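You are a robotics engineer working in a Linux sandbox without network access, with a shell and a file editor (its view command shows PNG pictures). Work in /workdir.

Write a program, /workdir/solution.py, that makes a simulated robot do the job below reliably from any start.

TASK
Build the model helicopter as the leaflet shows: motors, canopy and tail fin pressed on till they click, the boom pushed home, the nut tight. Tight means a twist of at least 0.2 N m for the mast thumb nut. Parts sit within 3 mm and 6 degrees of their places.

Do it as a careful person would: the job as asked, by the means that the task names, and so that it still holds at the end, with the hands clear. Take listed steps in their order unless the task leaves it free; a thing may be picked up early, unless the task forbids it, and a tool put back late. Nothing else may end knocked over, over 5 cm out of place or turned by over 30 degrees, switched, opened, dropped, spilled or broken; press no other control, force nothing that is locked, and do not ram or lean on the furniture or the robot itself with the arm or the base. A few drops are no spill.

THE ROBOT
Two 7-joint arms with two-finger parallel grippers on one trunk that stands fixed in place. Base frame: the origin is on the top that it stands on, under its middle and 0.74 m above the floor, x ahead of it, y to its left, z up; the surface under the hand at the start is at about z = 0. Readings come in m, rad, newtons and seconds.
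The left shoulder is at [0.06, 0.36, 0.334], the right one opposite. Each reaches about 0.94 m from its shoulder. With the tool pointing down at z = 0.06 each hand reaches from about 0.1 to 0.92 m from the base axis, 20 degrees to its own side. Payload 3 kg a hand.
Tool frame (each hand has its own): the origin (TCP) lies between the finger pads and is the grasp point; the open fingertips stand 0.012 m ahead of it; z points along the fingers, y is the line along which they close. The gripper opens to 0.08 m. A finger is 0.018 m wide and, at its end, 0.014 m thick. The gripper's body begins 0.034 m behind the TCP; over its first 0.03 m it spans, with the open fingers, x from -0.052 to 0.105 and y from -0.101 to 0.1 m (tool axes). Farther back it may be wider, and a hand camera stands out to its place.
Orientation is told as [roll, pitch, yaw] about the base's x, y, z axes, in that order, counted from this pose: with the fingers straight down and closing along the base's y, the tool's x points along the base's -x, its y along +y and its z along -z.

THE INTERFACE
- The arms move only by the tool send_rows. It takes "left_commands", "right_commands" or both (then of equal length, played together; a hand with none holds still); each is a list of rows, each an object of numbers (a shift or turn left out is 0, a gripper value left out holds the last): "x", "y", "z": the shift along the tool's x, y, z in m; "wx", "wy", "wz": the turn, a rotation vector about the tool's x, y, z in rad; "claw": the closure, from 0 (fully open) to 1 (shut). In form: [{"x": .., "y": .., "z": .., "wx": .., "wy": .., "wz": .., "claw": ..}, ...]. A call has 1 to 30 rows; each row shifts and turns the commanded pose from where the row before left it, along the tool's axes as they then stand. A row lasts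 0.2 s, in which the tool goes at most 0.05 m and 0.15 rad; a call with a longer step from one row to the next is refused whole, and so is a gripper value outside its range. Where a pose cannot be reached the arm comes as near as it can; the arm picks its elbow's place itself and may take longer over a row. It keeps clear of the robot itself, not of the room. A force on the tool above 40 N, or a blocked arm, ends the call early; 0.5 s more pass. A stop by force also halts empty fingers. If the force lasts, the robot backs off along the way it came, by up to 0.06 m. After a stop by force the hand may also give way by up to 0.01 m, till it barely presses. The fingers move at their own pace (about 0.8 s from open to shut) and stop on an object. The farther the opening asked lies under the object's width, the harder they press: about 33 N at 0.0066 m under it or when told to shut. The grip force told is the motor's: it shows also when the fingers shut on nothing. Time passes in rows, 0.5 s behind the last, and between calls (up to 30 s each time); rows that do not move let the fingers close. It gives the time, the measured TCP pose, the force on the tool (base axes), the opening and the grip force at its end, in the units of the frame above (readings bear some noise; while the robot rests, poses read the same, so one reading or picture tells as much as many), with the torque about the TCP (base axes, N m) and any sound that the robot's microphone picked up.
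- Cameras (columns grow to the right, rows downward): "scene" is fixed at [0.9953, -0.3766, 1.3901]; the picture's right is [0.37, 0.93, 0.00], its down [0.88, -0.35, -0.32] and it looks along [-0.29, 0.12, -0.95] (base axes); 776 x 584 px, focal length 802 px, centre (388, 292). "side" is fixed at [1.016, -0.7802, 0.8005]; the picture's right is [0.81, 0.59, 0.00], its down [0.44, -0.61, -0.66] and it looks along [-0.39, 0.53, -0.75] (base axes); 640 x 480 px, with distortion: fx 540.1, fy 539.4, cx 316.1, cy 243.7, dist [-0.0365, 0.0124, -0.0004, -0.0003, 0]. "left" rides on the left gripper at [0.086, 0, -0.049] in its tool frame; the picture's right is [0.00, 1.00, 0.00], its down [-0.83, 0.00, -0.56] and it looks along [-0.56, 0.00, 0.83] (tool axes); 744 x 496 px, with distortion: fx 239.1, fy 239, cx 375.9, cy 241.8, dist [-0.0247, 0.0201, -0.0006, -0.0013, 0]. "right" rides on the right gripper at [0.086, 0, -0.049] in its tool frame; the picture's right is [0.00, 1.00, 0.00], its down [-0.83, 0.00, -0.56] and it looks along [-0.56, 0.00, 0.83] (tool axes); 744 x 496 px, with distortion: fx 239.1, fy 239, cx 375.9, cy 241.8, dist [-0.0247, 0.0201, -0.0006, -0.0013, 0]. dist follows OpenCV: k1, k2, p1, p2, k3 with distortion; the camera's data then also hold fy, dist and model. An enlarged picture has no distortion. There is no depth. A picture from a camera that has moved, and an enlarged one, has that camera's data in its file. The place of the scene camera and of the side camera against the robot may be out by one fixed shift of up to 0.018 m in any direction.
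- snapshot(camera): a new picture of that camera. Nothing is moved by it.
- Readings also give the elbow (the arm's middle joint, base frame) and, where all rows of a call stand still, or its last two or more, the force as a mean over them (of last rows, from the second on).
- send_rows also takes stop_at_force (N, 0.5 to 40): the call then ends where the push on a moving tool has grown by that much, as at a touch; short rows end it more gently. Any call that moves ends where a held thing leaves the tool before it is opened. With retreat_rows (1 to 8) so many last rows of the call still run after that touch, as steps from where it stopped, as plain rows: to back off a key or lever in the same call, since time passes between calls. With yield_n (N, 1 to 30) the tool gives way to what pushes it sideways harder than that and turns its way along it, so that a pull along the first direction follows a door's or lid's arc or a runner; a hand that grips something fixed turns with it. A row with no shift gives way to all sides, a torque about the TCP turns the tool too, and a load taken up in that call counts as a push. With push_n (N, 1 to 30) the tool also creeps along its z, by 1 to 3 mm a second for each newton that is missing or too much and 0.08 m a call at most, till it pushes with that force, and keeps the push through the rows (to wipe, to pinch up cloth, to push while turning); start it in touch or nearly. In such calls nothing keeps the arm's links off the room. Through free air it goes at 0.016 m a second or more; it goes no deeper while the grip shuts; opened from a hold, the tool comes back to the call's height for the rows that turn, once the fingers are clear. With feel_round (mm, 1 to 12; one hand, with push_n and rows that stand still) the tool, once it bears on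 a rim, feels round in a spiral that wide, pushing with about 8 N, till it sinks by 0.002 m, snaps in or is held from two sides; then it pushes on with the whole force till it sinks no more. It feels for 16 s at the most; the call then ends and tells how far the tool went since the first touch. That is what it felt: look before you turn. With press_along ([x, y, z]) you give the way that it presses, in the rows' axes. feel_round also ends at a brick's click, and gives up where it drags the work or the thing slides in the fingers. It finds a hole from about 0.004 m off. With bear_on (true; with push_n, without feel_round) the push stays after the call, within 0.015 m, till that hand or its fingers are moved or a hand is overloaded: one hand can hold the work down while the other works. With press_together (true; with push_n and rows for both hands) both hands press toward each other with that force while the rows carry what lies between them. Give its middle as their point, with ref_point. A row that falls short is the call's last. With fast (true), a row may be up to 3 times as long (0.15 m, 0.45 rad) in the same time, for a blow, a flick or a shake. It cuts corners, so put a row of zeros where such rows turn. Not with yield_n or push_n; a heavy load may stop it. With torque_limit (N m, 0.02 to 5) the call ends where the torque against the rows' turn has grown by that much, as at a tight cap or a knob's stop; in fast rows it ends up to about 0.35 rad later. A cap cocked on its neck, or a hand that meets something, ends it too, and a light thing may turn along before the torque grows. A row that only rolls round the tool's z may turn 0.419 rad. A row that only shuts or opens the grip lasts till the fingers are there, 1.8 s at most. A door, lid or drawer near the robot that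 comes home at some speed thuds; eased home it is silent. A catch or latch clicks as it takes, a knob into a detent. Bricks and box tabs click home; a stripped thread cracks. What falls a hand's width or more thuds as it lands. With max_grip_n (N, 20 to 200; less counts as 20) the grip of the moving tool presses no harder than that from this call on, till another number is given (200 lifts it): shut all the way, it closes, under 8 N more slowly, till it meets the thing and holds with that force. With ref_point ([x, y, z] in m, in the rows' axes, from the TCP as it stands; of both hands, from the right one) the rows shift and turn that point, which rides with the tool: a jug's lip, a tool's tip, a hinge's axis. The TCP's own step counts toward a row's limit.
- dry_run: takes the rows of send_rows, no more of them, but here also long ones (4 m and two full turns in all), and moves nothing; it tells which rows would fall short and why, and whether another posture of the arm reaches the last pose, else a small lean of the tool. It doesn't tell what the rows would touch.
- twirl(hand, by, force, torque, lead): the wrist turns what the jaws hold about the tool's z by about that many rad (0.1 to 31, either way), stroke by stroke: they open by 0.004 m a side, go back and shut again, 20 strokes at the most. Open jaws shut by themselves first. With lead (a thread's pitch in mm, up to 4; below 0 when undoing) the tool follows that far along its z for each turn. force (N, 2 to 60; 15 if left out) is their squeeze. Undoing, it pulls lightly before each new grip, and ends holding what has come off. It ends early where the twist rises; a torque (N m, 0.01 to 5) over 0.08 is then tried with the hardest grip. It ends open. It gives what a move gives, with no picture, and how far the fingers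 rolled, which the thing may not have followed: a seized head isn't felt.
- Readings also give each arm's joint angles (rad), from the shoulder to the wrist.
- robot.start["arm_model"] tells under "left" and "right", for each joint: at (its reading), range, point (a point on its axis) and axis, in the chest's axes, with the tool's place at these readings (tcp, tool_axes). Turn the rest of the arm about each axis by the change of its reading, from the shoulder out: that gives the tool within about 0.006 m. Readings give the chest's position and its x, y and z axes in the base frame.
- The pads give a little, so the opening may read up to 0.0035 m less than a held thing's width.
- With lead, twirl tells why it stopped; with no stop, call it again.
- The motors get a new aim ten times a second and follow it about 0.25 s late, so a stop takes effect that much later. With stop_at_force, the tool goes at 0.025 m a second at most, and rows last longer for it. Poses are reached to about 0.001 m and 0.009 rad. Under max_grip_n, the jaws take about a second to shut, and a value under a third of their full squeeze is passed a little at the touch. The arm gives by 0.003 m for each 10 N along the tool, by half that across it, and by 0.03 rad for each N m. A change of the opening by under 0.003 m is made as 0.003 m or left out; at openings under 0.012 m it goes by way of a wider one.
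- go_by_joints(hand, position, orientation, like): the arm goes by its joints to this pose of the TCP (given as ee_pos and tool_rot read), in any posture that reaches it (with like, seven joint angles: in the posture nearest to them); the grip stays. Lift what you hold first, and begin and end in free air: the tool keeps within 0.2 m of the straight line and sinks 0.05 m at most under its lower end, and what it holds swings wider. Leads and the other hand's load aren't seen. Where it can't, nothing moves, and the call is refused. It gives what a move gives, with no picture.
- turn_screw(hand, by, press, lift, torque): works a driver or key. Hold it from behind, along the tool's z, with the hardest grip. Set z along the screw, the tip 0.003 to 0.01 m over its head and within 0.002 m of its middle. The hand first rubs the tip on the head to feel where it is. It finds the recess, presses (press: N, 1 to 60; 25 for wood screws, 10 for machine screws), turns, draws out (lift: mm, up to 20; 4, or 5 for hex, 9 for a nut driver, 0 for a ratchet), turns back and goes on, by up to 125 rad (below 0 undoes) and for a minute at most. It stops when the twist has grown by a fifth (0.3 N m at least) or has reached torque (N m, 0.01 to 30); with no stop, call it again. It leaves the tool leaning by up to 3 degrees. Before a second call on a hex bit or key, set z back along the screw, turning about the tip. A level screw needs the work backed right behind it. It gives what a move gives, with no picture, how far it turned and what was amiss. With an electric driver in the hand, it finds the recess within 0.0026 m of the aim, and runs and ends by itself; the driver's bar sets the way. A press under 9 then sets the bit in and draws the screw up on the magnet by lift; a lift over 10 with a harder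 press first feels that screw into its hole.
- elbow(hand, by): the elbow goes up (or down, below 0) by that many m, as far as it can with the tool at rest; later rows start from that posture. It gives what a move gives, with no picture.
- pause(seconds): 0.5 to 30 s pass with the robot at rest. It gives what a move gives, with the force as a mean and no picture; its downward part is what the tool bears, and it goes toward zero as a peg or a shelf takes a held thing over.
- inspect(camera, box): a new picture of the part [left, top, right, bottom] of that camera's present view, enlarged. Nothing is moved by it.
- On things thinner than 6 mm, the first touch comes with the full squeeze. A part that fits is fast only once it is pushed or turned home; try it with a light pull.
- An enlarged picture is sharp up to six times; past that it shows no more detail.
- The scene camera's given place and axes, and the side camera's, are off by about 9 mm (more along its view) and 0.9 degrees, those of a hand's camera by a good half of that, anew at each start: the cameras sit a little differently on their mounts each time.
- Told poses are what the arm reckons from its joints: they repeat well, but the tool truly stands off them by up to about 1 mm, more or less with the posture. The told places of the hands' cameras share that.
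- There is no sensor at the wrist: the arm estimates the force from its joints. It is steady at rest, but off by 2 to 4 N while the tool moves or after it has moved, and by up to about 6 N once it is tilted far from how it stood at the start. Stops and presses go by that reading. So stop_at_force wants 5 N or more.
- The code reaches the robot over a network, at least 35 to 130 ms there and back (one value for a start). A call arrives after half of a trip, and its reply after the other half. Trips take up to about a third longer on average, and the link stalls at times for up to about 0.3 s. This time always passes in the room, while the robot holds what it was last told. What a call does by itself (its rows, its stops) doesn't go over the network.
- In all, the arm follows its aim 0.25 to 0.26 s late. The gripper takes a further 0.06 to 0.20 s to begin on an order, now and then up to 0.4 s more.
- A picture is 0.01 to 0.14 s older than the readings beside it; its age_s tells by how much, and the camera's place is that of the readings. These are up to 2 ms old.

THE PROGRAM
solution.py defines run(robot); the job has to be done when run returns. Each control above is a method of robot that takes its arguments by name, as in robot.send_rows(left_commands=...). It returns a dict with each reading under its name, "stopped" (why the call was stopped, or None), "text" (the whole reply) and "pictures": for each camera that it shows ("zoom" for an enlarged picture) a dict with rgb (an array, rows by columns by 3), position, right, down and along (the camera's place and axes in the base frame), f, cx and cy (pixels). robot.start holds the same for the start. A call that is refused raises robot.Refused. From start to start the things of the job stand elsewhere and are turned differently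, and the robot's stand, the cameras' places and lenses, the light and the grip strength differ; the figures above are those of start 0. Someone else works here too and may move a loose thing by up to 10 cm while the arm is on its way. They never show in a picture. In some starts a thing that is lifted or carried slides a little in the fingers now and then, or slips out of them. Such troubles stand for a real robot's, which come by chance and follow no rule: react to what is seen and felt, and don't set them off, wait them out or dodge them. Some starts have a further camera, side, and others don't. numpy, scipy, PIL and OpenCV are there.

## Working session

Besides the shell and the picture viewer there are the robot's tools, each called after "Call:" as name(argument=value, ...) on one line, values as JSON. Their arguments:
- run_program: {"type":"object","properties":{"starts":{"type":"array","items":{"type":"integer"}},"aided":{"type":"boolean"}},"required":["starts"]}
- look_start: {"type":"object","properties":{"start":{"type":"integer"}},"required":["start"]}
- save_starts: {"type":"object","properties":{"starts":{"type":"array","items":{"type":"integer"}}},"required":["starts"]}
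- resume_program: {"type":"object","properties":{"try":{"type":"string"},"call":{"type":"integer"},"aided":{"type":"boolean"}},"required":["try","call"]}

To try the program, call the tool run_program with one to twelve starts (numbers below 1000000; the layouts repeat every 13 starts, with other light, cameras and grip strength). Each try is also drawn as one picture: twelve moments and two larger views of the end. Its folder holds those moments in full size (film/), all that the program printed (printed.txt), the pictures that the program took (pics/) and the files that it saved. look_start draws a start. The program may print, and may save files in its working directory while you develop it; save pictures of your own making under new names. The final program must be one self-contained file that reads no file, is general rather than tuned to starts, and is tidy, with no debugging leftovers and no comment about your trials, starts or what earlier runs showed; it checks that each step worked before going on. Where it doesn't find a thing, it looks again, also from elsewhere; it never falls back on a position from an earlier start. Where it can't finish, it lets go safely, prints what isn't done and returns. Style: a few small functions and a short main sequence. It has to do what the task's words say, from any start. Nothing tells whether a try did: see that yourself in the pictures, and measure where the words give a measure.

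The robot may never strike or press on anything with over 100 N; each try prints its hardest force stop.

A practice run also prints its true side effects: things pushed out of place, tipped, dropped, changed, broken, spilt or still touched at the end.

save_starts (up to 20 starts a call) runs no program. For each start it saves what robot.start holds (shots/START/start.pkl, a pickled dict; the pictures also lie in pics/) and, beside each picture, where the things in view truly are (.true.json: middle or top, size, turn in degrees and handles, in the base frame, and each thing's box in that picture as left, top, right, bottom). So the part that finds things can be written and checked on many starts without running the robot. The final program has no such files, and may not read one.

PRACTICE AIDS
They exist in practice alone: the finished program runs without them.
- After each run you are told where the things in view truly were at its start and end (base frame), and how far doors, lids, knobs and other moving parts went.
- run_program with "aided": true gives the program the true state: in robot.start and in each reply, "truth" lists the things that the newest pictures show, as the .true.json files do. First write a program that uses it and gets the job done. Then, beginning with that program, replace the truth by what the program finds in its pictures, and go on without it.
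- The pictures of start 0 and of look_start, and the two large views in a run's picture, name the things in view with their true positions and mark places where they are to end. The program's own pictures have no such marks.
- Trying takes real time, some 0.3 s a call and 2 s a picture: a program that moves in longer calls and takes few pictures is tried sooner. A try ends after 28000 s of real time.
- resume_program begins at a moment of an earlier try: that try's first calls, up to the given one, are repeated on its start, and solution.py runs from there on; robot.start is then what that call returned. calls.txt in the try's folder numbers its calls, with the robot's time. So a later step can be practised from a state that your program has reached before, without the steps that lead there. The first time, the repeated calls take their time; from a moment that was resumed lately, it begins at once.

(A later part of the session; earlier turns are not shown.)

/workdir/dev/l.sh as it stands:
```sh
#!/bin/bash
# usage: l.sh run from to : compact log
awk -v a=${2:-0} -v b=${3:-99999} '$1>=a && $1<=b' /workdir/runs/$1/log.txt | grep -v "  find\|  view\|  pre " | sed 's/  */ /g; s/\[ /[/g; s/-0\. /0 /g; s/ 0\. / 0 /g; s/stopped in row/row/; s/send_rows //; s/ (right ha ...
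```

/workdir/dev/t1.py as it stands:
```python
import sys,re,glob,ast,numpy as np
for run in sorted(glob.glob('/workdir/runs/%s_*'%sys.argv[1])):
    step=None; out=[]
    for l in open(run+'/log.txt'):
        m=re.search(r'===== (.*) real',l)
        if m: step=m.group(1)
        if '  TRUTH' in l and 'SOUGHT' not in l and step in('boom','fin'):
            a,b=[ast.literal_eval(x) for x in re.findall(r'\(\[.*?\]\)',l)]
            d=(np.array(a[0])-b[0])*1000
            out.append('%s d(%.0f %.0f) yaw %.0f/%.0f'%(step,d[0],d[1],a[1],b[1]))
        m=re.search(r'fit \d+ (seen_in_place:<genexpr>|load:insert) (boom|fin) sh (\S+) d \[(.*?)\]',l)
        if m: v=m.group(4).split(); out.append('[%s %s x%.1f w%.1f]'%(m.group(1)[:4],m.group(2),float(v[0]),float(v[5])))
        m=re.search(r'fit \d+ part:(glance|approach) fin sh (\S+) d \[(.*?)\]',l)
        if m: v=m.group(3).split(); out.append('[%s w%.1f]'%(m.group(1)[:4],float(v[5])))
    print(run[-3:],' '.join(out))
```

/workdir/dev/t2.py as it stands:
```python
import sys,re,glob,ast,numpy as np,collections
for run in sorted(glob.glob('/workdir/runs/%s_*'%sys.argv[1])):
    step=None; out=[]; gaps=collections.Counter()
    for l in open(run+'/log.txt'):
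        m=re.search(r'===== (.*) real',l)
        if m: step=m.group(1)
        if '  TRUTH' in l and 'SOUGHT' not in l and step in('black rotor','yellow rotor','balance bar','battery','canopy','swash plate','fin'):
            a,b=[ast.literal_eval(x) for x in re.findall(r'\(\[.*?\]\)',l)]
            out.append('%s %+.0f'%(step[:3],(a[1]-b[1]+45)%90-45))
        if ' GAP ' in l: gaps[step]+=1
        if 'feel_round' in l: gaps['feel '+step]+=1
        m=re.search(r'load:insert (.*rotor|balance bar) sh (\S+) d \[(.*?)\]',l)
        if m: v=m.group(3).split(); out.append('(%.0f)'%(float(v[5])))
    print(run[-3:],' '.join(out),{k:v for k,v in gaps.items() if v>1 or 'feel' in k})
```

View /workdir/runs/028_start309/film.png

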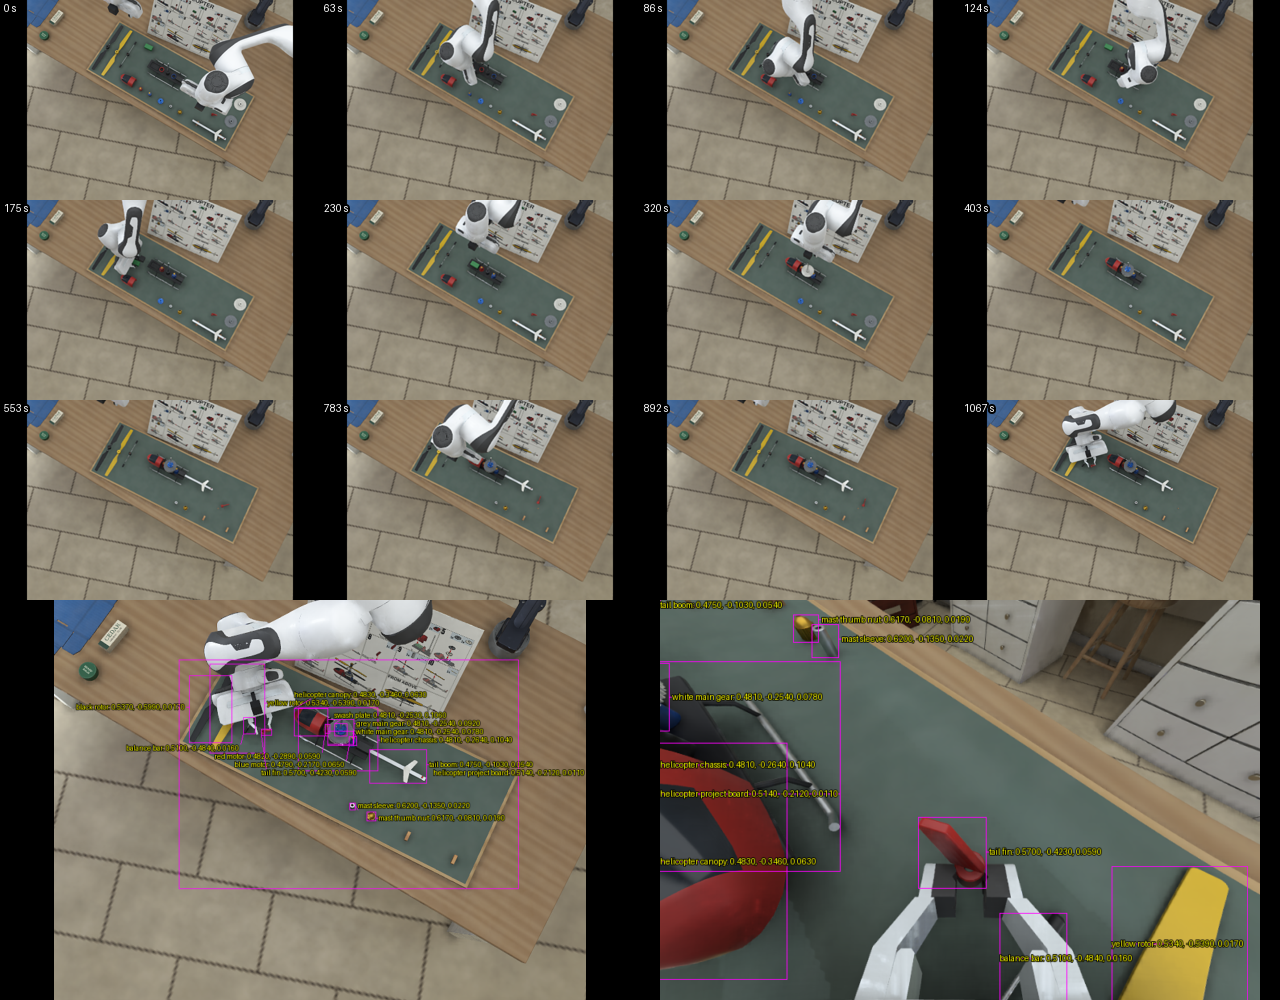

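```bash
cd /workdir; dev/l.sh 028_start309 440 720 200; sed -n 378,392p runs/028_start309/calls.txt | cut -c1-400
```

```text
 467 636s fallen 0.71 [488.03 48.52 16.09] tilt 78
 467 636s SOUGHT fin [487.6 48.51 16.22] tilt 75.6 low 8.9 TRUTH ([0.489, 0.049, 0.016], -176.0, 73, [-0.003, 0.035])
 467 636s ===== fin real 1475
 470 673s fit 64 part:glance fin sh 0.81 d [0.43 -0.52 -0.98 1.91 -0.27 -0.05] at [509.81 49.56 15.81]
 470 673s plan None
 471 673s grip fin left head 184 lean 14
 474 676s fit 65 part:approach fin sh 0.86 d [1.11 0.39 -0.78 -0.3 2.47 -0.01] at [507.55 49.37 24.12]
 478 681s held fin 12.8 of 14.0 40.9
 480 682s spot [509.08 50.13 27.93] 93.07756351858752
 484 690s plan None
 484 690s TROUBLE no grip gets the fin to its place
 512 711s fallen 0.65 [487.9 47.72 18.06] tilt 78
 512 711s SOUGHT fin [487.46 48.14 18.3 ] tilt 74.4 low 11.4 TRUTH ([0.488, 0.048, 0.016], -175.0, 73, [-0.003, 0.035])
 512 711s ===== fin real 1652
 515 746s fit 66 part:glance fin sh 0.71 d [-1. 0.3 -0.93 3.68 -0.87 0.66] at [508.24 50.09 17.49]
 515 746s plan None
 516 746s grip fin left head 185 lean 15
 519 750s fit 67 part:approach fin sh 0.70 d [0.52 -0.32 -0.25 1.86 -2.07 0.15] at [505.47 49.16 26.36]
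 525 757s held fin 12.6 of 14.0 41.3
 527 758s spot [509.08 50.13 27.93] 93.07756345456528
 531 765s plan None
 531 765s TROUBLE no grip gets the fin to its place
 559 784s fallen 0.69 [489.78 47.78 17.19] tilt 79
 559 784s SOUGHT fin [489.24 47.71 16.47] tilt 76.8 low 8.6 TRUTH ([0.49, 0.048, 0.016], -173.0, 73, [-0.003, 0.035])
 559 784s ===== fin real 1807
 562 820s fit 68 part:glance fin sh 0.73 d [-0.46 -0.36 -0.87 1.5 0.94 -0.18] at [510.41 50.19 16.65]
 562 820s plan None
 563 820s grip fin left head 187 lean 14
 566 823s fit 69 part:approach fin sh 0.70 d [0.19 -0.07 0.31 2.14 -1.34 0.16] at [507.26 49.38 26.05]
 570 828s held fin 12.6 of 14.0 41.0
 572 830s spot [509.17 80.13 27.93] 93.0775634589866
 576 837s plan None
 576 837s TROUBLE no grip gets the fin to its place
 605 859s fallen 0.65 [489.58 75.77 13.95] tilt 84
 605 859s SOUGHT fin [490.28 77.76 22. ] tilt 90.0 low 9.0 TRUTH ([0.489, 0.077, 0.016], -170.0, 73, [-0.003, 0.035])
 605 859s ===== fin real 1981
 608 895s fit 70 part:glance fin sh 0.48 d [-6.29 -1.1 -0.02 0 0. -0.02] at [504.53 81.02 27.98]
 608 895s plan None
 609 895s grip fin left head 192 lean 20
 612 898s fit 71 part:approach fin sh 0.45 d [2.63 -0.44 -0.02 0 0 -1.74] at [501.77 79.44 35.96]
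 616 904s TROUBLE the fingers missed the fin
 644 922s fallen 0.72 [485.54 82.61 14.5 ] tilt 84
 644 922s SOUGHT fin [486.34 82.96 16. ] tilt 90.0 low 9.0 TRUTH ([0.487, 0.084, 0.014], -92.0, 90, [0.004, 0.024])
 644 922s ===== fin real 2143
 647 958s fit 72 part:glance fin sh 0.51 d [-1.02 -0.26 -0.01 0 0 -1.27] at [506.46 88.21 15.98]
 647 958s plan None
 648 958s grip fin left head 177 lean 0
 651 961s fit 73 part:approach fin sh 0.44 d [0.12 0.13 -0.06 0 0 -0.64] at [501.08 88.6 23.93]
 655 966s held fin 14.6 of 16.3 41.0
 657 968s spot [598.92 -10.11 15.93] -93.25218871068512
 658 971s left {} [582. 2.3 49. ] F [0.4, 1.3, 0.4] open 0.0 ['row 8: the held thing left the tool']
 658 971s TROUBLE the fin slipped in the fingers
 687 993s fallen 0.59 [533.54 23.03 16.27] tilt 89
 687 993s SOUGHT fin [532.87 22.36 16. ] tilt 90.0 low 9.0 TRUTH ([0.535, 0.023, 0.014], -92.0, 90, [0.004, 0.024])
 687 993s ===== fin real 2305
 690 1030s fit 74 part:glance fin sh 0.63 d [1.54 -0.37 -0.04 0 0 -1.37] at [555.58 27.34 15.96]
 693 1035s plan ('right head 177 lean 28', 'right head 182 lean 62')
 697 1043s fit 75 part:approach fin sh 0.42 d [-4.11 0.38 0.07 0 0 -2.37] at [541.98 28.24 24.59]
 702 1049s held fin 14.8 of 16.6 40.7
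 705 1059s TROUBLE no hand can get at the canopy
 705 1059s TROUBLE no hand can get at the canopy
 707 1060s spot [567.76 -430.03 8.92] 136.80613297621528
 710 1067s TROUBLE the right arm did not get where it should (out of reach)
 710 1067s END real 2409 s cpu 701 s mem 614
378 521.8 s inspect
379 522.7 s send_rows
380 525.0 s send_rows
381 525.8 s send_rows
382 526.7 s send_rows
383 527.9 s send_rows
384 529.2 s send_rows
385 530.0 s send_rows
386 531.1 s dry_run
387 533.3 s send_rows
388 534.5 s send_rows
389 536.0 s send_rows
390 537.4 s send_rows
391 538.4 s send_rows
392 540.0 s send_rows
```

```bash
cd /workdir; python3 dev/t1.py 028; python3 dev/t2.py 028; grep -c leant runs/028*/log.txt; grep "twist" runs/028_start30[0-3]/log.txt | cut -c1-150; dev/l.sh 028_start301 160 200 200;  dev/l.sh 028_start306 440 510 200
```

```text
300 [load boom x0.6 w-0.1] [seen boom x0.2 w0.6] boom d(-2 161) yaw 91/90 [glan w2.8] [appr w-3.9] [load fin x-0.2 w-1.5] [seen fin x0.1 w1.9] fin d(-3 253) yaw 91/90
301 [load boom x0.2 w0.1] [seen boom x0.3 w0.5] boom d(-2 161) yaw 91/90 [glan w0.6] [appr w-3.0] [load fin x0.2 w1.7] [seen fin x0.2 w0.2] fin d(-4 254) yaw 91/90
302 [load boom x0.9 w0.2] [seen boom x0.6 w0.9] boom d(0 161) yaw 91/90 [glan w0.8] [appr w-3.8] [load fin x0.8 w1.8] [seen fin x0.1 w2.0] fin d(-1 253) yaw 91/90
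303 [load boom x-0.2 w0.1] [seen boom x0.4 w0.6] boom d(-2 161) yaw 91/90 [glan w4.3] [appr w-3.1] [load fin x0.4 w-0.4] [seen fin x-0.0 w2.8] fin d(0 253) yaw 91/90
304 [load boom x-0.6 w0.5] [seen boom x0.3 w0.9] boom d(-2 161) yaw 91/90 [glan w-0.8] [appr w-2.3] [load fin x-0.4 w0.7] [seen fin x0.0 w1.5] fin d(-4 254) yaw 92/90
305 [load boom x-0.7 w-0.2] [seen boom x0.7 w0.4] boom d(0 161) yaw 90/90 [glan w1.0] [appr w-2.9] [load fin x-0.5 w0.4] [seen fin x0.1 w2.7] fin d(3 254) yaw 90/89
306 [load boom x-0.2 w0.0] [seen boom x0.5 w0.6] boom d(-2 161) yaw 91/90 [glan w2.8] [appr w-3.0] [load fin x0.1 w1.0] [seen fin x0.1 w1.9] fin d(-3 253) yaw 91/90
307 [load boom x-0.2 w0.0] [seen boom x0.2 w0.3] boom d(-1 162) yaw 90/90 [glan w4.1] [appr w-4.4] [load fin x1.0 w1.2] [seen fin x-0.1 w2.4] fin d(-2 253) yaw 90/90
308 [load boom x-0.0 w0.1] [seen boom x0.3 w0.7] boom d(10 161) yaw 87/86 [glan w0.5] [appr w-2.8] [load fin x0.5 w-1.7] [seen fin x0.1 w1.9] fin d(17 253) yaw 86/86
309 [load boom x-0.5 w0.2] [seen boom x-0.1 w0.5] boom d(4 162) yaw 89/88 [glan w2.3] [appr w-2.0] [glan w-1.4] [appr w2.2] [glan w-0.1] [appr w-0.0] [glan w0.7] [appr w0.1] [glan w-0.2] [appr w0.2] [glan w-0.0] [appr w-1.7] [glan w-1.3] [appr w-0.6] [glan w-1.4] [appr w-2.4]
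300 bat +1 can -1 swa +0 fin +1 (0) bla +1 (0) yel +0 (-0) bal +0 {'feel battery': 1}
301 bat +1 can +1 swa +0 fin +1 (1) bla +0 (-0) yel +1 (0) bal +0 {}
302 bat +0 can +0 swa +1 fin +1 (0) bla +0 (0) yel +0 (-0) bal +0 {'feel battery': 1}
303 bat +0 can -1 swa +1 fin +1 (1) bla +0 (0) yel +0 (0) bal +0 {'feel boom': 1}
304 bat +0 can +1 swa +0 fin +2 (0) bla +1 (-0) yel +1 (0) bal +0 {'feel battery': 1, 'feel canopy': 1}
305 bat +1 can +0 swa +1 fin +1 (1) bla +0 (-0) yel +0 (0) bal +0 {'feel boom': 1, 'feel fin': 1}
306 bat +0 can -1 swa +0 fin +1 (1) (0) bla +1 (-0) yel +1 (-0) bal +1 {'black rotor': 2}
307 bat +0 can -1 swa -2 fin +0 (0) bla +0 (-0) yel +0 (0) bal +0 {}
308 bat +0 can +1 swa +1 fin +0 (0) bla +0 (-0) yel +0 (-0) bal +0 {'feel battery': 1, 'feel canopy': 1, 'sleeve': 2}
309 bat +0 can +0 swa +2 {'feel battery': 1, 'feel boom': 1}
runs/028_start300/log.txt:0
runs/028_start301/log.txt:0
runs/028_start302/log.txt:0
runs/028_start303/log.txt:0
runs/028_start304/log.txt:0
runs/028_start305/log.txt:0
runs/028_start306/log.txt:0
runs/028_start307/log.txt:0
runs/028_start308/log.txt:0
runs/028_start309/log.txt:0
runs/028_start300/log.txt: 613  976s     twirl right {} [ 506.8 -249.7  199.7] F [0.2, -0.5, 0.8] open 0.034 ['fingers rolled: 0.489', 'stopped: the t
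runs/028_start300/log.txt: 627  991s   twist True ([0.508, -0.25, 0.196], 103.0, 0, [0.186, 0.206])
runs/028_start300/log.txt: 631  995s   twist True ([0.507, -0.25, 0.196], 103.0, 0, [0.186, 0.206])
runs/028_start300/log.txt: 635 1000s   twist True ([0.507, -0.25, 0.196], 101.0, 0, [0.186, 0.206])
runs/028_start301/log.txt: 657  999s     twirl right {} [ 559.2 -207.3  200.9] F [1.3, -0.8, 0.0] open 0.0331 ['fingers rolled: 0.035', 'stopped: the 
runs/028_start301/log.txt: 671 1015s   twist True ([0.559, -0.207, 0.196], 100.0, 0, [0.186, 0.206])
runs/028_start301/log.txt: 675 1019s   twist True ([0.559, -0.207, 0.196], 102.0, 0, [0.186, 0.206])
runs/028_start301/log.txt: 679 1023s   twist True ([0.559, -0.207, 0.196], 103.0, 0, [0.186, 0.206])
runs/028_start302/log.txt: 640  963s     twirl right {} [ 554.5 -203.7  200.3] F [-1.0, -2.5, -0.5] open 0.0329 ['fingers rolled: 0.035', 'stopped: th
runs/028_start302/log.txt: 650  975s   twist True ([0.554, -0.204, 0.196], 98.0, 0, [0.186, 0.206])
runs/028_start302/log.txt: 654  980s   twist True ([0.554, -0.204, 0.196], 97.0, 0, [0.186, 0.206])
runs/028_start302/log.txt: 658  985s   twist True ([0.553, -0.204, 0.196], 97.0, 0, [0.186, 0.206])
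runs/028_start303/log.txt: 629  979s     twirl right {} [ 555.6 -214.3  198.2] F [0.9, -0.3, -0.4] open 0.033 ['fingers rolled: 11.746', 'stopped: the
runs/028_start303/log.txt: 640  993s   twist True ([0.554, -0.213, 0.196], 55.0, 0, [0.186, 0.206])
runs/028_start303/log.txt: 644  998s   twist True ([0.554, -0.214, 0.196], 56.0, 0, [0.186, 0.206])
runs/028_start303/log.txt: 648 1002s   twist True ([0.554, -0.214, 0.196], 56.0, 0, [0.186, 0.206])
 164 208s bear 14 right [564.7 -277. 76.1] F [0.2 -1.1 12.7] aim [-2.13 1.38 -5.21] False
 167 213s fit 24 model:seen_in_place battery sh 0.82 d [0.3 0.01 -0.18 0 0. 0.07] at [565.18 -279.72 49.6 ]
 168 213s fit 25 seen_in_place:<genexpr> battery sh 0.98 d [0.09 0.17 0.15 -0.06 0 0.41] at [565.01 -279.63 41.75]
 168 213s TRUTH ([0.565, -0.28, 0.051], 91.0, 0, [0.041, 0.061]) ([0.565, -0.214, 0.104], 90.0, 0, [0.009, 0.198])
 168 213s ===== canopy real 442
 169 213s plan ('right head 90 lean 30', 'right head 90 lean 30')
 172 219s fit 26 part:approach canopy sh 0.15 d [6.83 8.36 -0.01 0 0 -4.61] at [703.77 -345.08 30.99]
 172 219s TROUBLE the canopy is not where it was
 188 236s ===== canopy real 468
 189 236s plan ('right head 89 lean 30', 'right head 90 lean 30')
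 192 244s fit 27 part:approach canopy sh 0.69 d [-0.38 0.37 0.14 0 0. -0.05] at [706.53 -405.45 31.14]
 196 250s held canopy 46.8 of 48.7 26.4
 199 254s fit 28 model:insert canopy sh 0.80 d [0.01 0.98 0.22 0 0 -0.08] at [564.98 -253.44 50.22]
 200 254s fit 29 model:insert canopy sh 0.78 d [0.06 -0.07 0 0 0 0 ] at [565.04 -253.51 61.83]
 442 552s fit 69 part:approach black rotor sh 0.65 d [0.69 0.56 0.02 0 0 -1.58] at [539.39 -619.8 27.98]
 448 559s held black rotor 16.8 of 18.0 37.3
 451 567s fit 70 model:insert black rotor sh 0.78 d [-1.63 0.15 0.63 0 0. -0.53] at [505.11 -262.38 50.63]
 452 567s fit 71 model:insert black rotor sh 0.96 d [0.31 -0.23 0 0. 0 0 ] at [505.42 -262.61 197.69]
 454 569s fit 72 load:insert black rotor sh 0.75 d [-0.04 -0.12 -0.35 0 0.6 1.03] at [505.11 -263.25 228.55]
 461 580s GAP -0.2 lateral [0.29 -0.3 -0.19] F [-3.1, -1.5, 4.6]
 465 586s fit 73 model:seen_in_place black rotor sh 0.70 d [0.07 0.07 0.14 0 0 0.09] at [505.52 -262.56 48.83]
 466 586s fit 74 seen_in_place:<genexpr> black rotor sh 0.71 d [0.07 0.08 1.32 -0.13 0.48 -5.22] at [505.43 -262.48 113.65]
 468 588s fit 75 model:seen_in_place black rotor sh 0.72 d [-0.13 -0.13 0.09 0 0 -0.04] at [505.39 -262.69 48.92]
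 469 588s fit 76 seen_in_place:<genexpr> black rotor sh 0.69 d [0.07 0.11 1.24 -0.14 0.47 -5.16] at [505.27 -262.61 113.66]
 469 588s TROUBLE the black rotor does not sit right
 496 610s fallen 0.56 [505.19 -262.53 120.93] tilt 1
 496 610s SOUGHT black rotor [504.98 -262.78 121.78] tilt 0.5 low 113.2 TRUTH ([0.506, -0.263, 0.121], -95.0, 0, [0.113, 0.129])
 496 610s ===== black rotor real 1348
 497 610s plan ('right head 85 lean 42', 'right head 91 lean 42')
 500 638s fit 77 part:approach black rotor sh 0.68 d [1.17 1.26 -0.27 -2.62 0.51 -0.32] at [506.07 -261.59 132.5 ]
 504 643s held black rotor 17.0 of 18.0 37.1
 507 646s fit 78 model:insert black rotor sh 0.76 d [-0.24 0.55 0 0 0. -0.4 ] at [505.62 -262.12 50. ]
 508 646s fit 79 model:insert black rotor sh 0.91 d [-0.02 -0.01 0 0. 0 0 ] at [505.6 -262.13 197.92]
 510 648s fit 80 load:insert black rotor sh 0.77 d [0.64 0.03 1.23 0.01 -0.48 0.19] at [506.07 -261.56 230.53]
```

```bash
cd /workdir; grep "find \[\]" runs/028_start309/log.txt | cut -c1-120; echo; grep -h "find \[\]" runs/02[678]*/log.txt | awk '{print $1,$5}' | sort -n | tr '\n' ';'; echo; grep -B2 -A3 "slipped" runs/02[678]*/log.txt | grep -v "  find" | cut -c6-200 | head -90
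```

```text
  26   20s   find [] 0.60 [ 508.08 -248.36    8.92   90.3     1.  ]
 418  556s   find [] 0.33 [ 480.61 -253.18    8.92  -88.5     1.  ]
 467  636s   find [] 0.43 [ 479.61 -253.21    8.92  -88.39    1.  ]
 512  711s   find [] 0.43 [ 479.12 -253.26    8.92  -87.81    1.  ]
 559  784s   find [] 0.43 [ 480.62 -253.22    8.92  -89.08    1.  ]
 605  859s   find [] 0.43 [ 478.62 -253.25    8.92  -88.62    1.  ]
 644  922s   find [] 0.43 [ 479.62 -253.22    8.92  -88.62    1.  ]
 687  993s   find [] 0.41 [ 479.12 -253.21    8.92  -88.04    1.  ]

24 0.57;24 0.65;24 0.67;25 0.58;25 0.61;25 0.63;25 0.64;25 0.66;25 0.66;25 0.67;25 0.67;25 0.68;25 0.69;26 0.55;26 0.58;26 0.59;26 0.60;26 0.64;26 0.66;26 0.66;26 0.68;27 0.63;27 0.63;27 0.65;27 0.66;27 0.67;27 0.69;28 0.62;38 0.67;43 0.60;60 0.63;60 0.66;99 0.60;100 0.63;105 0.63;127 0.60;139 0.66;156 0.64;159 0.59;176 0.67;179 0.60;180 0.62;186 0.65;188 0.64;192 0.65;199 0.55;209 0.59;222 0.59;238 0.61;251 0.62;260 0.59;261 0.65;287 0.67;296 0.65;301 0.59;396 0.64;400 0.68;418 0.33;441 0.64;467 0.43;496 0.67;497 0.63;512 0.43;528 0.65;543 0.64;559 0.43;572 0.64;588 0.56;598 0.58;605 0.43;614 0.64;644 0.43;655 0.66;685 0.59;687 0.41;697 0.67;701 0.63;739 0.63;751 0.60;845 0.62;
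026_start103/log.txt-  74  110s   view [-50.  -0.  40.]
026_start103/log.txt-  74  110s DROP blue motor 5
026_start103/log.txt:  75  113s TROUBLE the blue motor slipped in the fingers

026_start103/log.txt- 160  228s   view [-50.   0.  10.]
026_start103/log.txt- 161  230s     send_rows right {} [ 512.2 -383.4   91.2] F [-1.0, 2.3, 0.1] open 0.0 ['stopped in row 8 (right hand): the held thing left the tool']
026_start103/log.txt: 161  230s TROUBLE the battery slipped in the fingers

026_start103/log.txt- 235  317s   view [-25.  -0.  10.]
026_start103/log.txt- 235  317s DROP canopy 4
026_start103/log.txt: 236  320s TROUBLE the canopy slipped in the fingers

026_start103/log.txt- 370  503s   view [-25.   0.  10.]
026_start103/log.txt- 370  503s DROP swash plate 2
026_start103/log.txt: 371  505s TROUBLE the swash plate slipped in the fingers

026_start103/log.txt- 517  705s   view [-75.  -0.  10.]
026_start103/log.txt- 517  705s DROP fin 3
026_start103/log.txt: 518  707s TROUBLE the fin slipped in the fingers

026_start103/log.txt- 675  928s   view [-25.   0.  10.]
026_start103/log.txt- 675  928s DROP yellow rotor 7
026_start103/log.txt: 676  931s TROUBLE the yellow rotor slipped in the fingers

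026_start104/log.txt-  34   60s   view [-50.  -0.  40.]
026_start104/log.txt-  34   60s DROP red motor 4
026_start104/log.txt:  35   62s TROUBLE the red motor slipped in the fingers

026_start104/log.txt- 113  156s   view [-50.   0.  40.]
026_start104/log.txt- 113  156s DROP blue motor 7
026_start104/log.txt: 114  159s TROUBLE the blue motor slipped in the fingers

026_start104/log.txt- 212  290s   spot [ 501.83 -442.78    8.98] 49.013348467478686
026_start104/log.txt- 212  290s DROP battery 4
026_start104/log.txt: 213  295s TROUBLE the battery slipped in the fingers

026_start104/log.txt- 270  368s   held battery 23.5 of 23.9 27.0
026_start104/log.txt- 271  370s     send_rows right {} [ 468.  -437.6   60.7] F [-1.1, 2.2, -0.8] open 0.0 ['stopped in row 4 (right hand): the held thing left the tool']
026_start104/log.txt: 271  370s TROUBLE the battery slipped in the fingers

026_start104/log.txt- 414  555s   view [-50.  -0.  10.]
026_start104/log.txt- 414  555s DROP grey gear 6
026_start104/log.txt: 415  560s TROUBLE the grey gear slipped in the fingers

026_start104/log.txt- 659  883s   view [-25.  -0.  10.]
026_start104/log.txt- 659  883s DROP black rotor 3
026_start104/log.txt: 660  886s TROUBLE the black rotor slipped in the fingers

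026_start104/log.txt- 724  983s   view [-25.  -0.  10.]
026_start104/log.txt- 724  983s DROP sleeve 3
026_start104/log.txt: 725  986s TROUBLE the sleeve slipped in the fingers

026_start104/log.txt- 819 1123s   view [-25.   0.  10.]
026_start104/log.txt- 819 1123s DROP balance bar 3
026_start104/log.txt: 820 1126s TROUBLE the balance bar slipped in the fingers
026_start104/log.txt- 845 1143s   fallen 0.68 [ 510.56 -461.62   18.5 ] tilt 1

026_start105/log.txt-  34   60s   view [-50.   0.  40.]
026_start105/log.txt-  34   60s DROP red motor 3
026_start105/log.txt:  35   61s TROUBLE the red motor slipped in the fingers

026_start105/log.txt- 260  316s   view [-50.  -0.  10.]
026_start105/log.txt- 260  316s DROP white gear 6
026_start105/log.txt: 261  319s TROUBLE the white gear slipped in the fingers

026_start105/log.txt- 374  491s   view [-0. 25. 10.]
026_start105/log.txt- 374  491s DROP boom 6
026_start105/log.txt: 375  494s TROUBLE the boom slipped in the fingers

026_start18/log.txt- 572  733s   view [-75.  -0.  10.]
026_start18/log.txt- 573  735s     send_rows right {} [691.  -70.1 153.5] F [-0.1, 1.5, 0.7] open 0.0 ['stopped in row 5 (right hand): the held thing left the tool']
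026_start18/log.txt: 573  735s TROUBLE the nut slipped in the fingers
026_start18/log.txt- 598  755s   fallen 0.62 [675.78 -51.92  20.62] tilt 10
026_start18/log.txt- 598  755s   SOUGHT nut [676.45 -51.21  18.95] tilt 0.0 low 9.0 TRUTH ([0.676, -0.052, 0.019], 102.0, 0, [0.009, 0.029])

026_start21/log.txt-  73  106s   view [-50.  -0.  40.]
026_start21/log.txt-  74  111s     send_rows right {} [603.4  24.9 139.2] F [0.9, 1.9, -2.0] open 0.0 ['heard: thud', 'stopped in row 23 (right hand): the held thing left the tool']
026_start21/log.txt:  74  111s TROUBLE the blue motor slipped in the fingers

027_start200/log.txt- 562  725s   held nut 20.6 of 22.0 32.0
027_start200/log.txt- 563  726s     send_rows right {} [702.  -40.2  53.2] F [1.0, -0.6, -1.4] open 0.0 ['stopped in row 3 (right hand): the held thing left the tool']
027_start200/log.txt: 563  726s TROUBLE the nut slipped in the fingers
027_start200/log.txt- 588  748s   fallen 0.58 [702.46 -41.08  19.18] tilt 6
027_start200/log.txt- 588  748s   SOUGHT nut [702.   -39.98  18.95] tilt 0.0 low 9.0 TRUTH ([0.705, -0.041, 0.019], 89.0, 0, [0.009, 0.029])

027_start206/log.txt- 132  184s   view [-50.  -0.  10.]
027_start206/log.txt- 133  185s     send_rows right {} [ 523.8 -416.8   83.6] F [-0.2, -1.2, -0.9] open 0.0 ['stopped in row 5 (right hand): the held thing left the tool']
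027_start206/log.txt: 133  185s TROUBLE the battery slipped in the fingers

027_start206/log.txt- 173  235s   fit 23 model:insert battery sh 0.63 d [-0.23 -0.35 -0.01  0.    0.   -0.  ] at [ 524.52 -342.07   47.03]
```

```bash
cd /workdir; cat dev/y3.py; cat dev/s10.py; cat dev/ed.py
```

```text
import os
K = int(os.getcwd().split('start')[-1].split('_')[0].split('/')[0]) if 'start' in os.getcwd() else 0
PLANS = [['red motor', 'white gear', 'boom', 'sleeve', 'nut'], ['blue motor', 'canopy', 'swash plate', 'yellow rotor', 'fin'], ['red motor', 'blue motor', 'battery', 'grey gear', 'black rotor', 'sleeve', 'balance bar']]
DROPS, RNG = list(PLANS[K % 3]) if 100 <= K < 200 else [], np.random.default_rng(K)
hook(Bench, 'travel', lambda *a: NOW.update(carry=False), lambda b, arm, goal: NOW.update(carry=arm.part in DROPS))
_send = Arm.send
def _drop(arm, rows, **o):
    if NOW.get('carry') and arm.part in DROPS:
        k = min(int(RNG.integers(2, 9)), len(rows) // 2); rows = rows[:k + 3]; rows[k]['claw'] = 1 - (arm.opening + 7) / 80
        DROPS.remove(arm.part); NOW['carry'] = False; say('DROP', arm.part, k)
    return _send(arm, rows, **o)
Arm.send = _drop
_persist = persist
def persist(b, step):
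    try: _persist(b, step)
    except Trouble:
        if not (100 <= K < 200 and step.name in ('red motor', 'blue motor', 'battery')): raise
        free_hands(b, step); b.lost.pop(step.name, None); b.loose.pop(step.name, None); PARTS.pop(step.name) if step.name not in b.fitted else 0; say('SKIP')
import sys,pickle,glob,json,time,numpy as np,cv2
sys.path.insert(0,'/workdir/dev'); from core import *
np.set_printoptions(suppress=True,precision=2,linewidth=200)
def load(run):
    st=sorted((pickle.load(open(f,'rb')) for f in glob.glob(run+'/state_*.pkl')),key=lambda s:s[0])[0][1]
    files=sorted(glob.glob(run+'/pics/*_zoom.json'))[6:14]; views=[]
    for arm,y in ((0,160),(1,-380)):
        tiles=[]
        for f in files[4*arm:4*arm+4]:
            j=json.load(open(f)); j['rgb']=cv2.imread(f[:-4]+'png')[...,::-1]
            tiles.append(Picture(j,camera_pose(j)@st['arms'][arm]['correction']))
        v=TopView(tiles,(310,y-380),(500,760)); v.balance(apply(st['board'],grid((150,400,0),10))); views.append(v)
    return st,views
if __name__=='__main__':
  runs=sorted(glob.glob('/workdir/runs/02[6-9]_*')+glob.glob('/workdir/runs/03*_*'))
  if sys.argv[1]=='tones':
    T={}
    for run in runs:
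        st,views=load(run)
        for n,p in PARTS.items():
            pts=apply(st['loose'][n],p.paint); v=views[int(pts[:,1].mean()<-110)]
            t=v.at(v.tones,pts); like=v.at(v.likeness(p),pts)
            T.setdefault(n,[]).append(np.r_[np.median(t[like>0.02],0),like.mean()])
    for n,t in T.items(): print(n,PARTS[n].colour,'med',np.median(t,0),'lo',np.min(t,0),'hi',np.max(t,0))
  else:
    for run in runs[int(sys.argv[2])::int(sys.argv[3])]:
        st,views=load(run); t=time.time(); out=[]
        places=apply(st['board'],grid((165,420,0),3.5))
        for n,p in PARTS.items():
            pose,m=find(views,p,places)
            e=norm((pose-st['loose'][n])[:2,3]) if pose is not None else 999
            out.append('%s%.2f'%(n[:3],m)+('!%.0f'%e if e>4 else ''))
            for v in views: v.claim(p,st['loose'][n])
        print(run[-3:],'%.0fs'%(time.time()-t),' '.join(out))
def sub(path, old, new):
    s = open(path).read(); assert s.count(old) == 1, (path, old[:70], s.count(old)); open(path, 'w').write(s.replace(old, new))
def between(path, first, nxt, new):
    s = open(path).read(); assert s.count(first) == 1, (path, first, s.count(first)); a = s.index(first); b = s.index(nxt, a + 1) if nxt else len(s)
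    open(path, 'w').write(s[:a] + new + s[b:])
A, B, C, D, E, F = ('/workdir/src/%s.py' % n for n in ('a_geo', 'b_models', 'c_see', 'd_arm', 'e_plan', 'f_work')); G = '/workdir/dev/dbg.py'
```

```bash
cd /workdir; dev/l.sh 026_start103 515 600 190 | head -50; echo; dev/l.sh 028_start308 72 120 190 | head -24; ls runs/*/seek_*.pkl | wc -l; cat dev/s8.py | head -50
```

```text
 516 703s held fin 13.1 of 14.0 33.1
 517 705s DROP fin 3
 518 707s TROUBLE the fin slipped in the fingers
 543 728s fallen 0.68 [557.21 13.81 29.1 ] tilt 1
 543 728s SOUGHT fin [557.41 14.07 30. ] tilt 0.0 low 9.0 TRUTH ([0.558, 0.015, 0.03], 93.0, 0, [0.009, 0.051])
 543 728s ===== fin real 1173
 546 754s fit 68 part:glance fin sh 0.75 d [0.26 0.4 0.01 0 0 1.43] at [557.99 8.48 9.02]
 547 754s plan ('left head 94 lean 0', 'left head 90 lean 1')
 550 760s fit 69 part:approach fin sh 0.62 d [-0.22 0.13 0.01 0 0 -0.73] at [557.76 8.61 23.53]
 554 765s held fin 13.1 of 14.0 32.7
 557 769s grip canopy right head 90 lean 42
 560 774s fit 70 model:approach fin sh 0.54 d [-2.58 0.5 -0.42 0 0 -1.1 ] at [508.71 -333.71 62.97]
 564 781s held canopy 46.7 of 48.7 32.5
 570 786s bear 24 right [508.6 -334.1 62.9] F [-0.1 3. 25.3] aim [-2.46 1. -7.77] False
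 571 786s fit 71 model:insert fin sh 0.81 d [-3.53 1.34 0.35 0 0 1.26] at [505.07 -23.08 50.35]
 572 786s fit 72 model:insert fin sh 0.85 d [0. 0.02 0 0 0 0 ] at [508.44 -22.49 61.14]
 574 788s fit 73 load:insert fin sh 0.64 d [1.66 0.05 1.53 0 -2.07 0.33] at [508.12 -20.34 89.13]
 577 792s GAP 0.9 lateral [0.46 0.32 0.89] F [-0.4, -0.1, 2.0]
 580 796s bear 24 right [508.7 -334.5 62.9] F [0.3 1.9 25. ] aim [-2.56 1.4 -7.77] False
 581 796s grip fin left head 91 lean 1
 584 798s fit 74 model:approach fin sh 0.76 d [0.09 -0.8 -0.18 0 0 -0.1 ] at [508.54 -22.95 79.35]
 596 810s left {} [508.5 -22.1 72.6] F [-1.7, 1.6, 16.6] open 0.0083 ['heard: snap']
 596 810s bear 33 left [508.5 -22.1 72.6] F [-0.7 1.5 17.1] aim [-2.12 1.38 -7.56] True
 598 813s relax right [508.6 -334.5 62.8] F [1.7 -2.6 20. ] aim [-2.46 1.4 -7.67]
 600 815s relaxed right [507.2 -334.8 63.2] F [0.9 -1.2 1.3] aim [0. 0 0.]

 74 106s held blue motor 17.1 of 18.0 33.1
 76 110s right {} [591.5 -213.2 133.8] F [0.5, 1.5, -1.2] open 0.0 ['row 12: the held thing left the tool']
 76 110s TROUBLE the blue motor slipped in the fingers
 105 134s fallen 0.57 [603.21 -224.84 33.57] tilt 2
 105 134s SOUGHT blue motor [603.51 -224.59 33. ] tilt 0.0 low 9.0 TRUTH ([0.604, -0.225, 0.033], 152.0, 0, [0.009, 0.057])
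 105 134s ===== blue motor real 325
 106 134s plan ('right head 150 lean 20', 'right head 240 lean 20')
 109 151s fit 11 part:approach blue motor sh 0.77 d [0.55 -0.29 0.07 0 0 0 ] at [604.05 -224.89 36.57]
 114 156s held blue motor 16.9 of 18.0 32.3
 117 162s fit 12 model:insert blue motor sh 0.76 d [-0.95 -0.62 0.17 0 0.01 -0.62] at [515.74 -210.13 50.17]
 118 162s fit 13 model:insert blue motor sh 0.84 d [0.02 0.09 0 0. 0 0 ] at [515.76 -210.03 53.58]
 120 164s fit 14 load:insert blue motor sh 0.76 d [-0.27 0.36 0.11 0.01 -0.02 0 ] at [515.85 -210.05 92.51]
41
# offline: the whole sequence with an ideal robot; usage s8.py K [lying]
import sys, time, pickle
argv = sys.argv[1:]
exec(open('solution.py').read())
class Fake:
    class Refused(Exception): pass
    def __init__(s, k):
        s.start = pickle.load(open(f'shots/{k}/start.pkl', 'rb')); s.r = {a: b for a, b in s.start.items() if a != 'pictures'}; s.r.update(stopped=None, text='heard: snap rose', clock=0); s.T = {}; s.rows = 0
    def dry_run(s, **k): return dict(text='every row is in reach')
    def twirl(s, **k): return dict(s.r)
    def send_rows(s, left_commands=None, right_commands=None, **o):
        side, rows = ('left', left_commands) if left_commands else ('right', right_commands); arm = s.b.arms[side == 'right']
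        T = frame(1000 * np.array(s.r[side + '_ee_pos'])); T[:3, :3] = Rotation.from_euler('xyz', s.r[side + '_tool_rot']).as_matrix() * (-1, 1, -1)
        for r in rows:
            v = np.array([r.get(a, 0) for a in ('x', 'y', 'z', 'wx', 'wy', 'wz')]); assert norm(v[:3]) <= .05 and norm(v[3:]) <= .15, v
            T = T @ frame(v[:3] * 1000, np.degrees(v[3:]))
            if 'claw' in r: s.r[side + '_opening'] = .08 * (1 - r['claw']) if r['claw'] < 1 else s.width / 1000
            if arm.part and s.trace is not None: s.trace.append(T[:3, 3])
        s.rows += len(rows); s.r[side + '_ee_pos'] = T[:3, 3] / 1000; s.r[side + '_tool_rot'] = Rotation.from_matrix(T[:3, :3] * (-1, 1, -1)).as_euler('xyz')
        return dict(s.r, stopped='torque' if 'torque_limit' in o else None)
def measure(arm, what, bodies, pose, *a):
    class P: tool = arm.pose
    return pose, P
_grasp = grasp
def grasp(bench, arm, name, grip): bench.arms[0].robot.width = width_of(name, grip) - 1; _grasp(bench, arm, name, grip)
def bench_of(k):
    S = pickle.load(open(f'runs/020_start{k}/S.pkl', 'rb')); f = Fake(k); b = f.b = Bench(f); f.trace = None; f.width = 0
    for arm in b.arms:
        arm.overview = lambda x, y, a=arm: TopView([Picture(d, p) for d, p, _ in S['tiles'][a.side]], (x - 250, y - 380), (500, 760))
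        arm.bear = lambda *a, arm=arm: setattr(arm, 'clicked', True)
    b.survey(0); return b
if __name__ == '__main__':
    quiet = say; say = lambda *a: a[0].startswith(('  plan', '  grip', '  spot', 'TROUBLE')) and print(*a)
    t = time.time(); b = bench_of(argv[0]); f = b.arms[0].robot; print('survey %.0fs' % (time.time() - t)); NOW['calls'] = 'x'
    rng = np.random.default_rng(0)
    for st in STEPS:
        if len(argv) > 1 and PARTS[st.name].radius < 55 and st.name != 'swash plate':
            keep = dict(b.loose), dict(b.fitted), set(b.home); res = []; loud, say = say, lambda *a: None
            for n in range(int(argv[1])):
                p = PARTS[st.name]; obs = cKDTree(b.obstacles(st.name)[:, :2])
                while True:
                    T = at_rest(p, b.board @ level(*rng.uniform((-100, -200), (140, 200)), 0, rng.uniform(0, 360)) @ frame(turn=(90, 0, 0) if p.period else (0, -90, 0)))
                    if obs.query(apply(T, p.points[::9])[:, :2])[0].min() > 6: break
                b.loose[st.name] = T; t = time.time(); direct = bool(b.plan(st))
                try: fit(b, st); res.append('D' if direct else 'R')
                except Trouble as e: res.append('x:' + str(e)[:14])
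                for a in b.arms: a.part = a.steadies = None
                b.loose, b.fitted, b.home = dict(keep[0]), dict(keep[1]), set(keep[2])
            say = loud; print(st.name, res, flush=True)
        t = time.time(); f.rows = 0; f.trace = []; print('==', st.name); fit(b, st)
```

```bash
cd /workdir; python3 dev/v.py 028_start309 60 61 62 63 64 65 70 71 72 73 74 75; cat dev/v.py
```

```text
# usage: v.py run idx... : draws logged fits
import sys
sys.argv, (d, *idx) = sys.argv[:1], sys.argv[1:]
exec(open('solution.py').read())
def entries(d):
    out = []
    f = open(d + '/log.pkl', 'rb')
    while f.peek(1):
        t, e, pose, tool, bl, bodies, radius, *rest = pickle.load(f); bodies = [np.float64(b) for b in bodies]; bl = [([np.float64(x) for x in b], T) for b, T in bl]
        out.append((t, e, pose, tool, bl, bodies, radius, rest))
    return out
def build(en):
    t, e, pose, tool, bl, bodies, radius, rest = en
    p = Picture(dict(e, rgb=cv2.imdecode(e['rgb'], 1)), pose, [(Shape(b, 20), T) for b, T in bl]); p.tool = tool
    return (t, p, Shape(bodies, max(.5, min(radius / 50, 2)), radius + .01), *rest)
if idx:
    E = entries('runs/' + d)
    if not idx[0].lstrip('-').isdigit(): idx = [k for k, e in enumerate(E) if all(w in e[0] for w in idx)]
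    items = [build(E[int(k)])[:4] for k in idx]
    n = len(items); draw(items, 'm.png', cols=2 if n <= 4 else 3 if n <= 9 else 4, sc=1 if n <= 4 else .75 if n <= 9 else .6)
```

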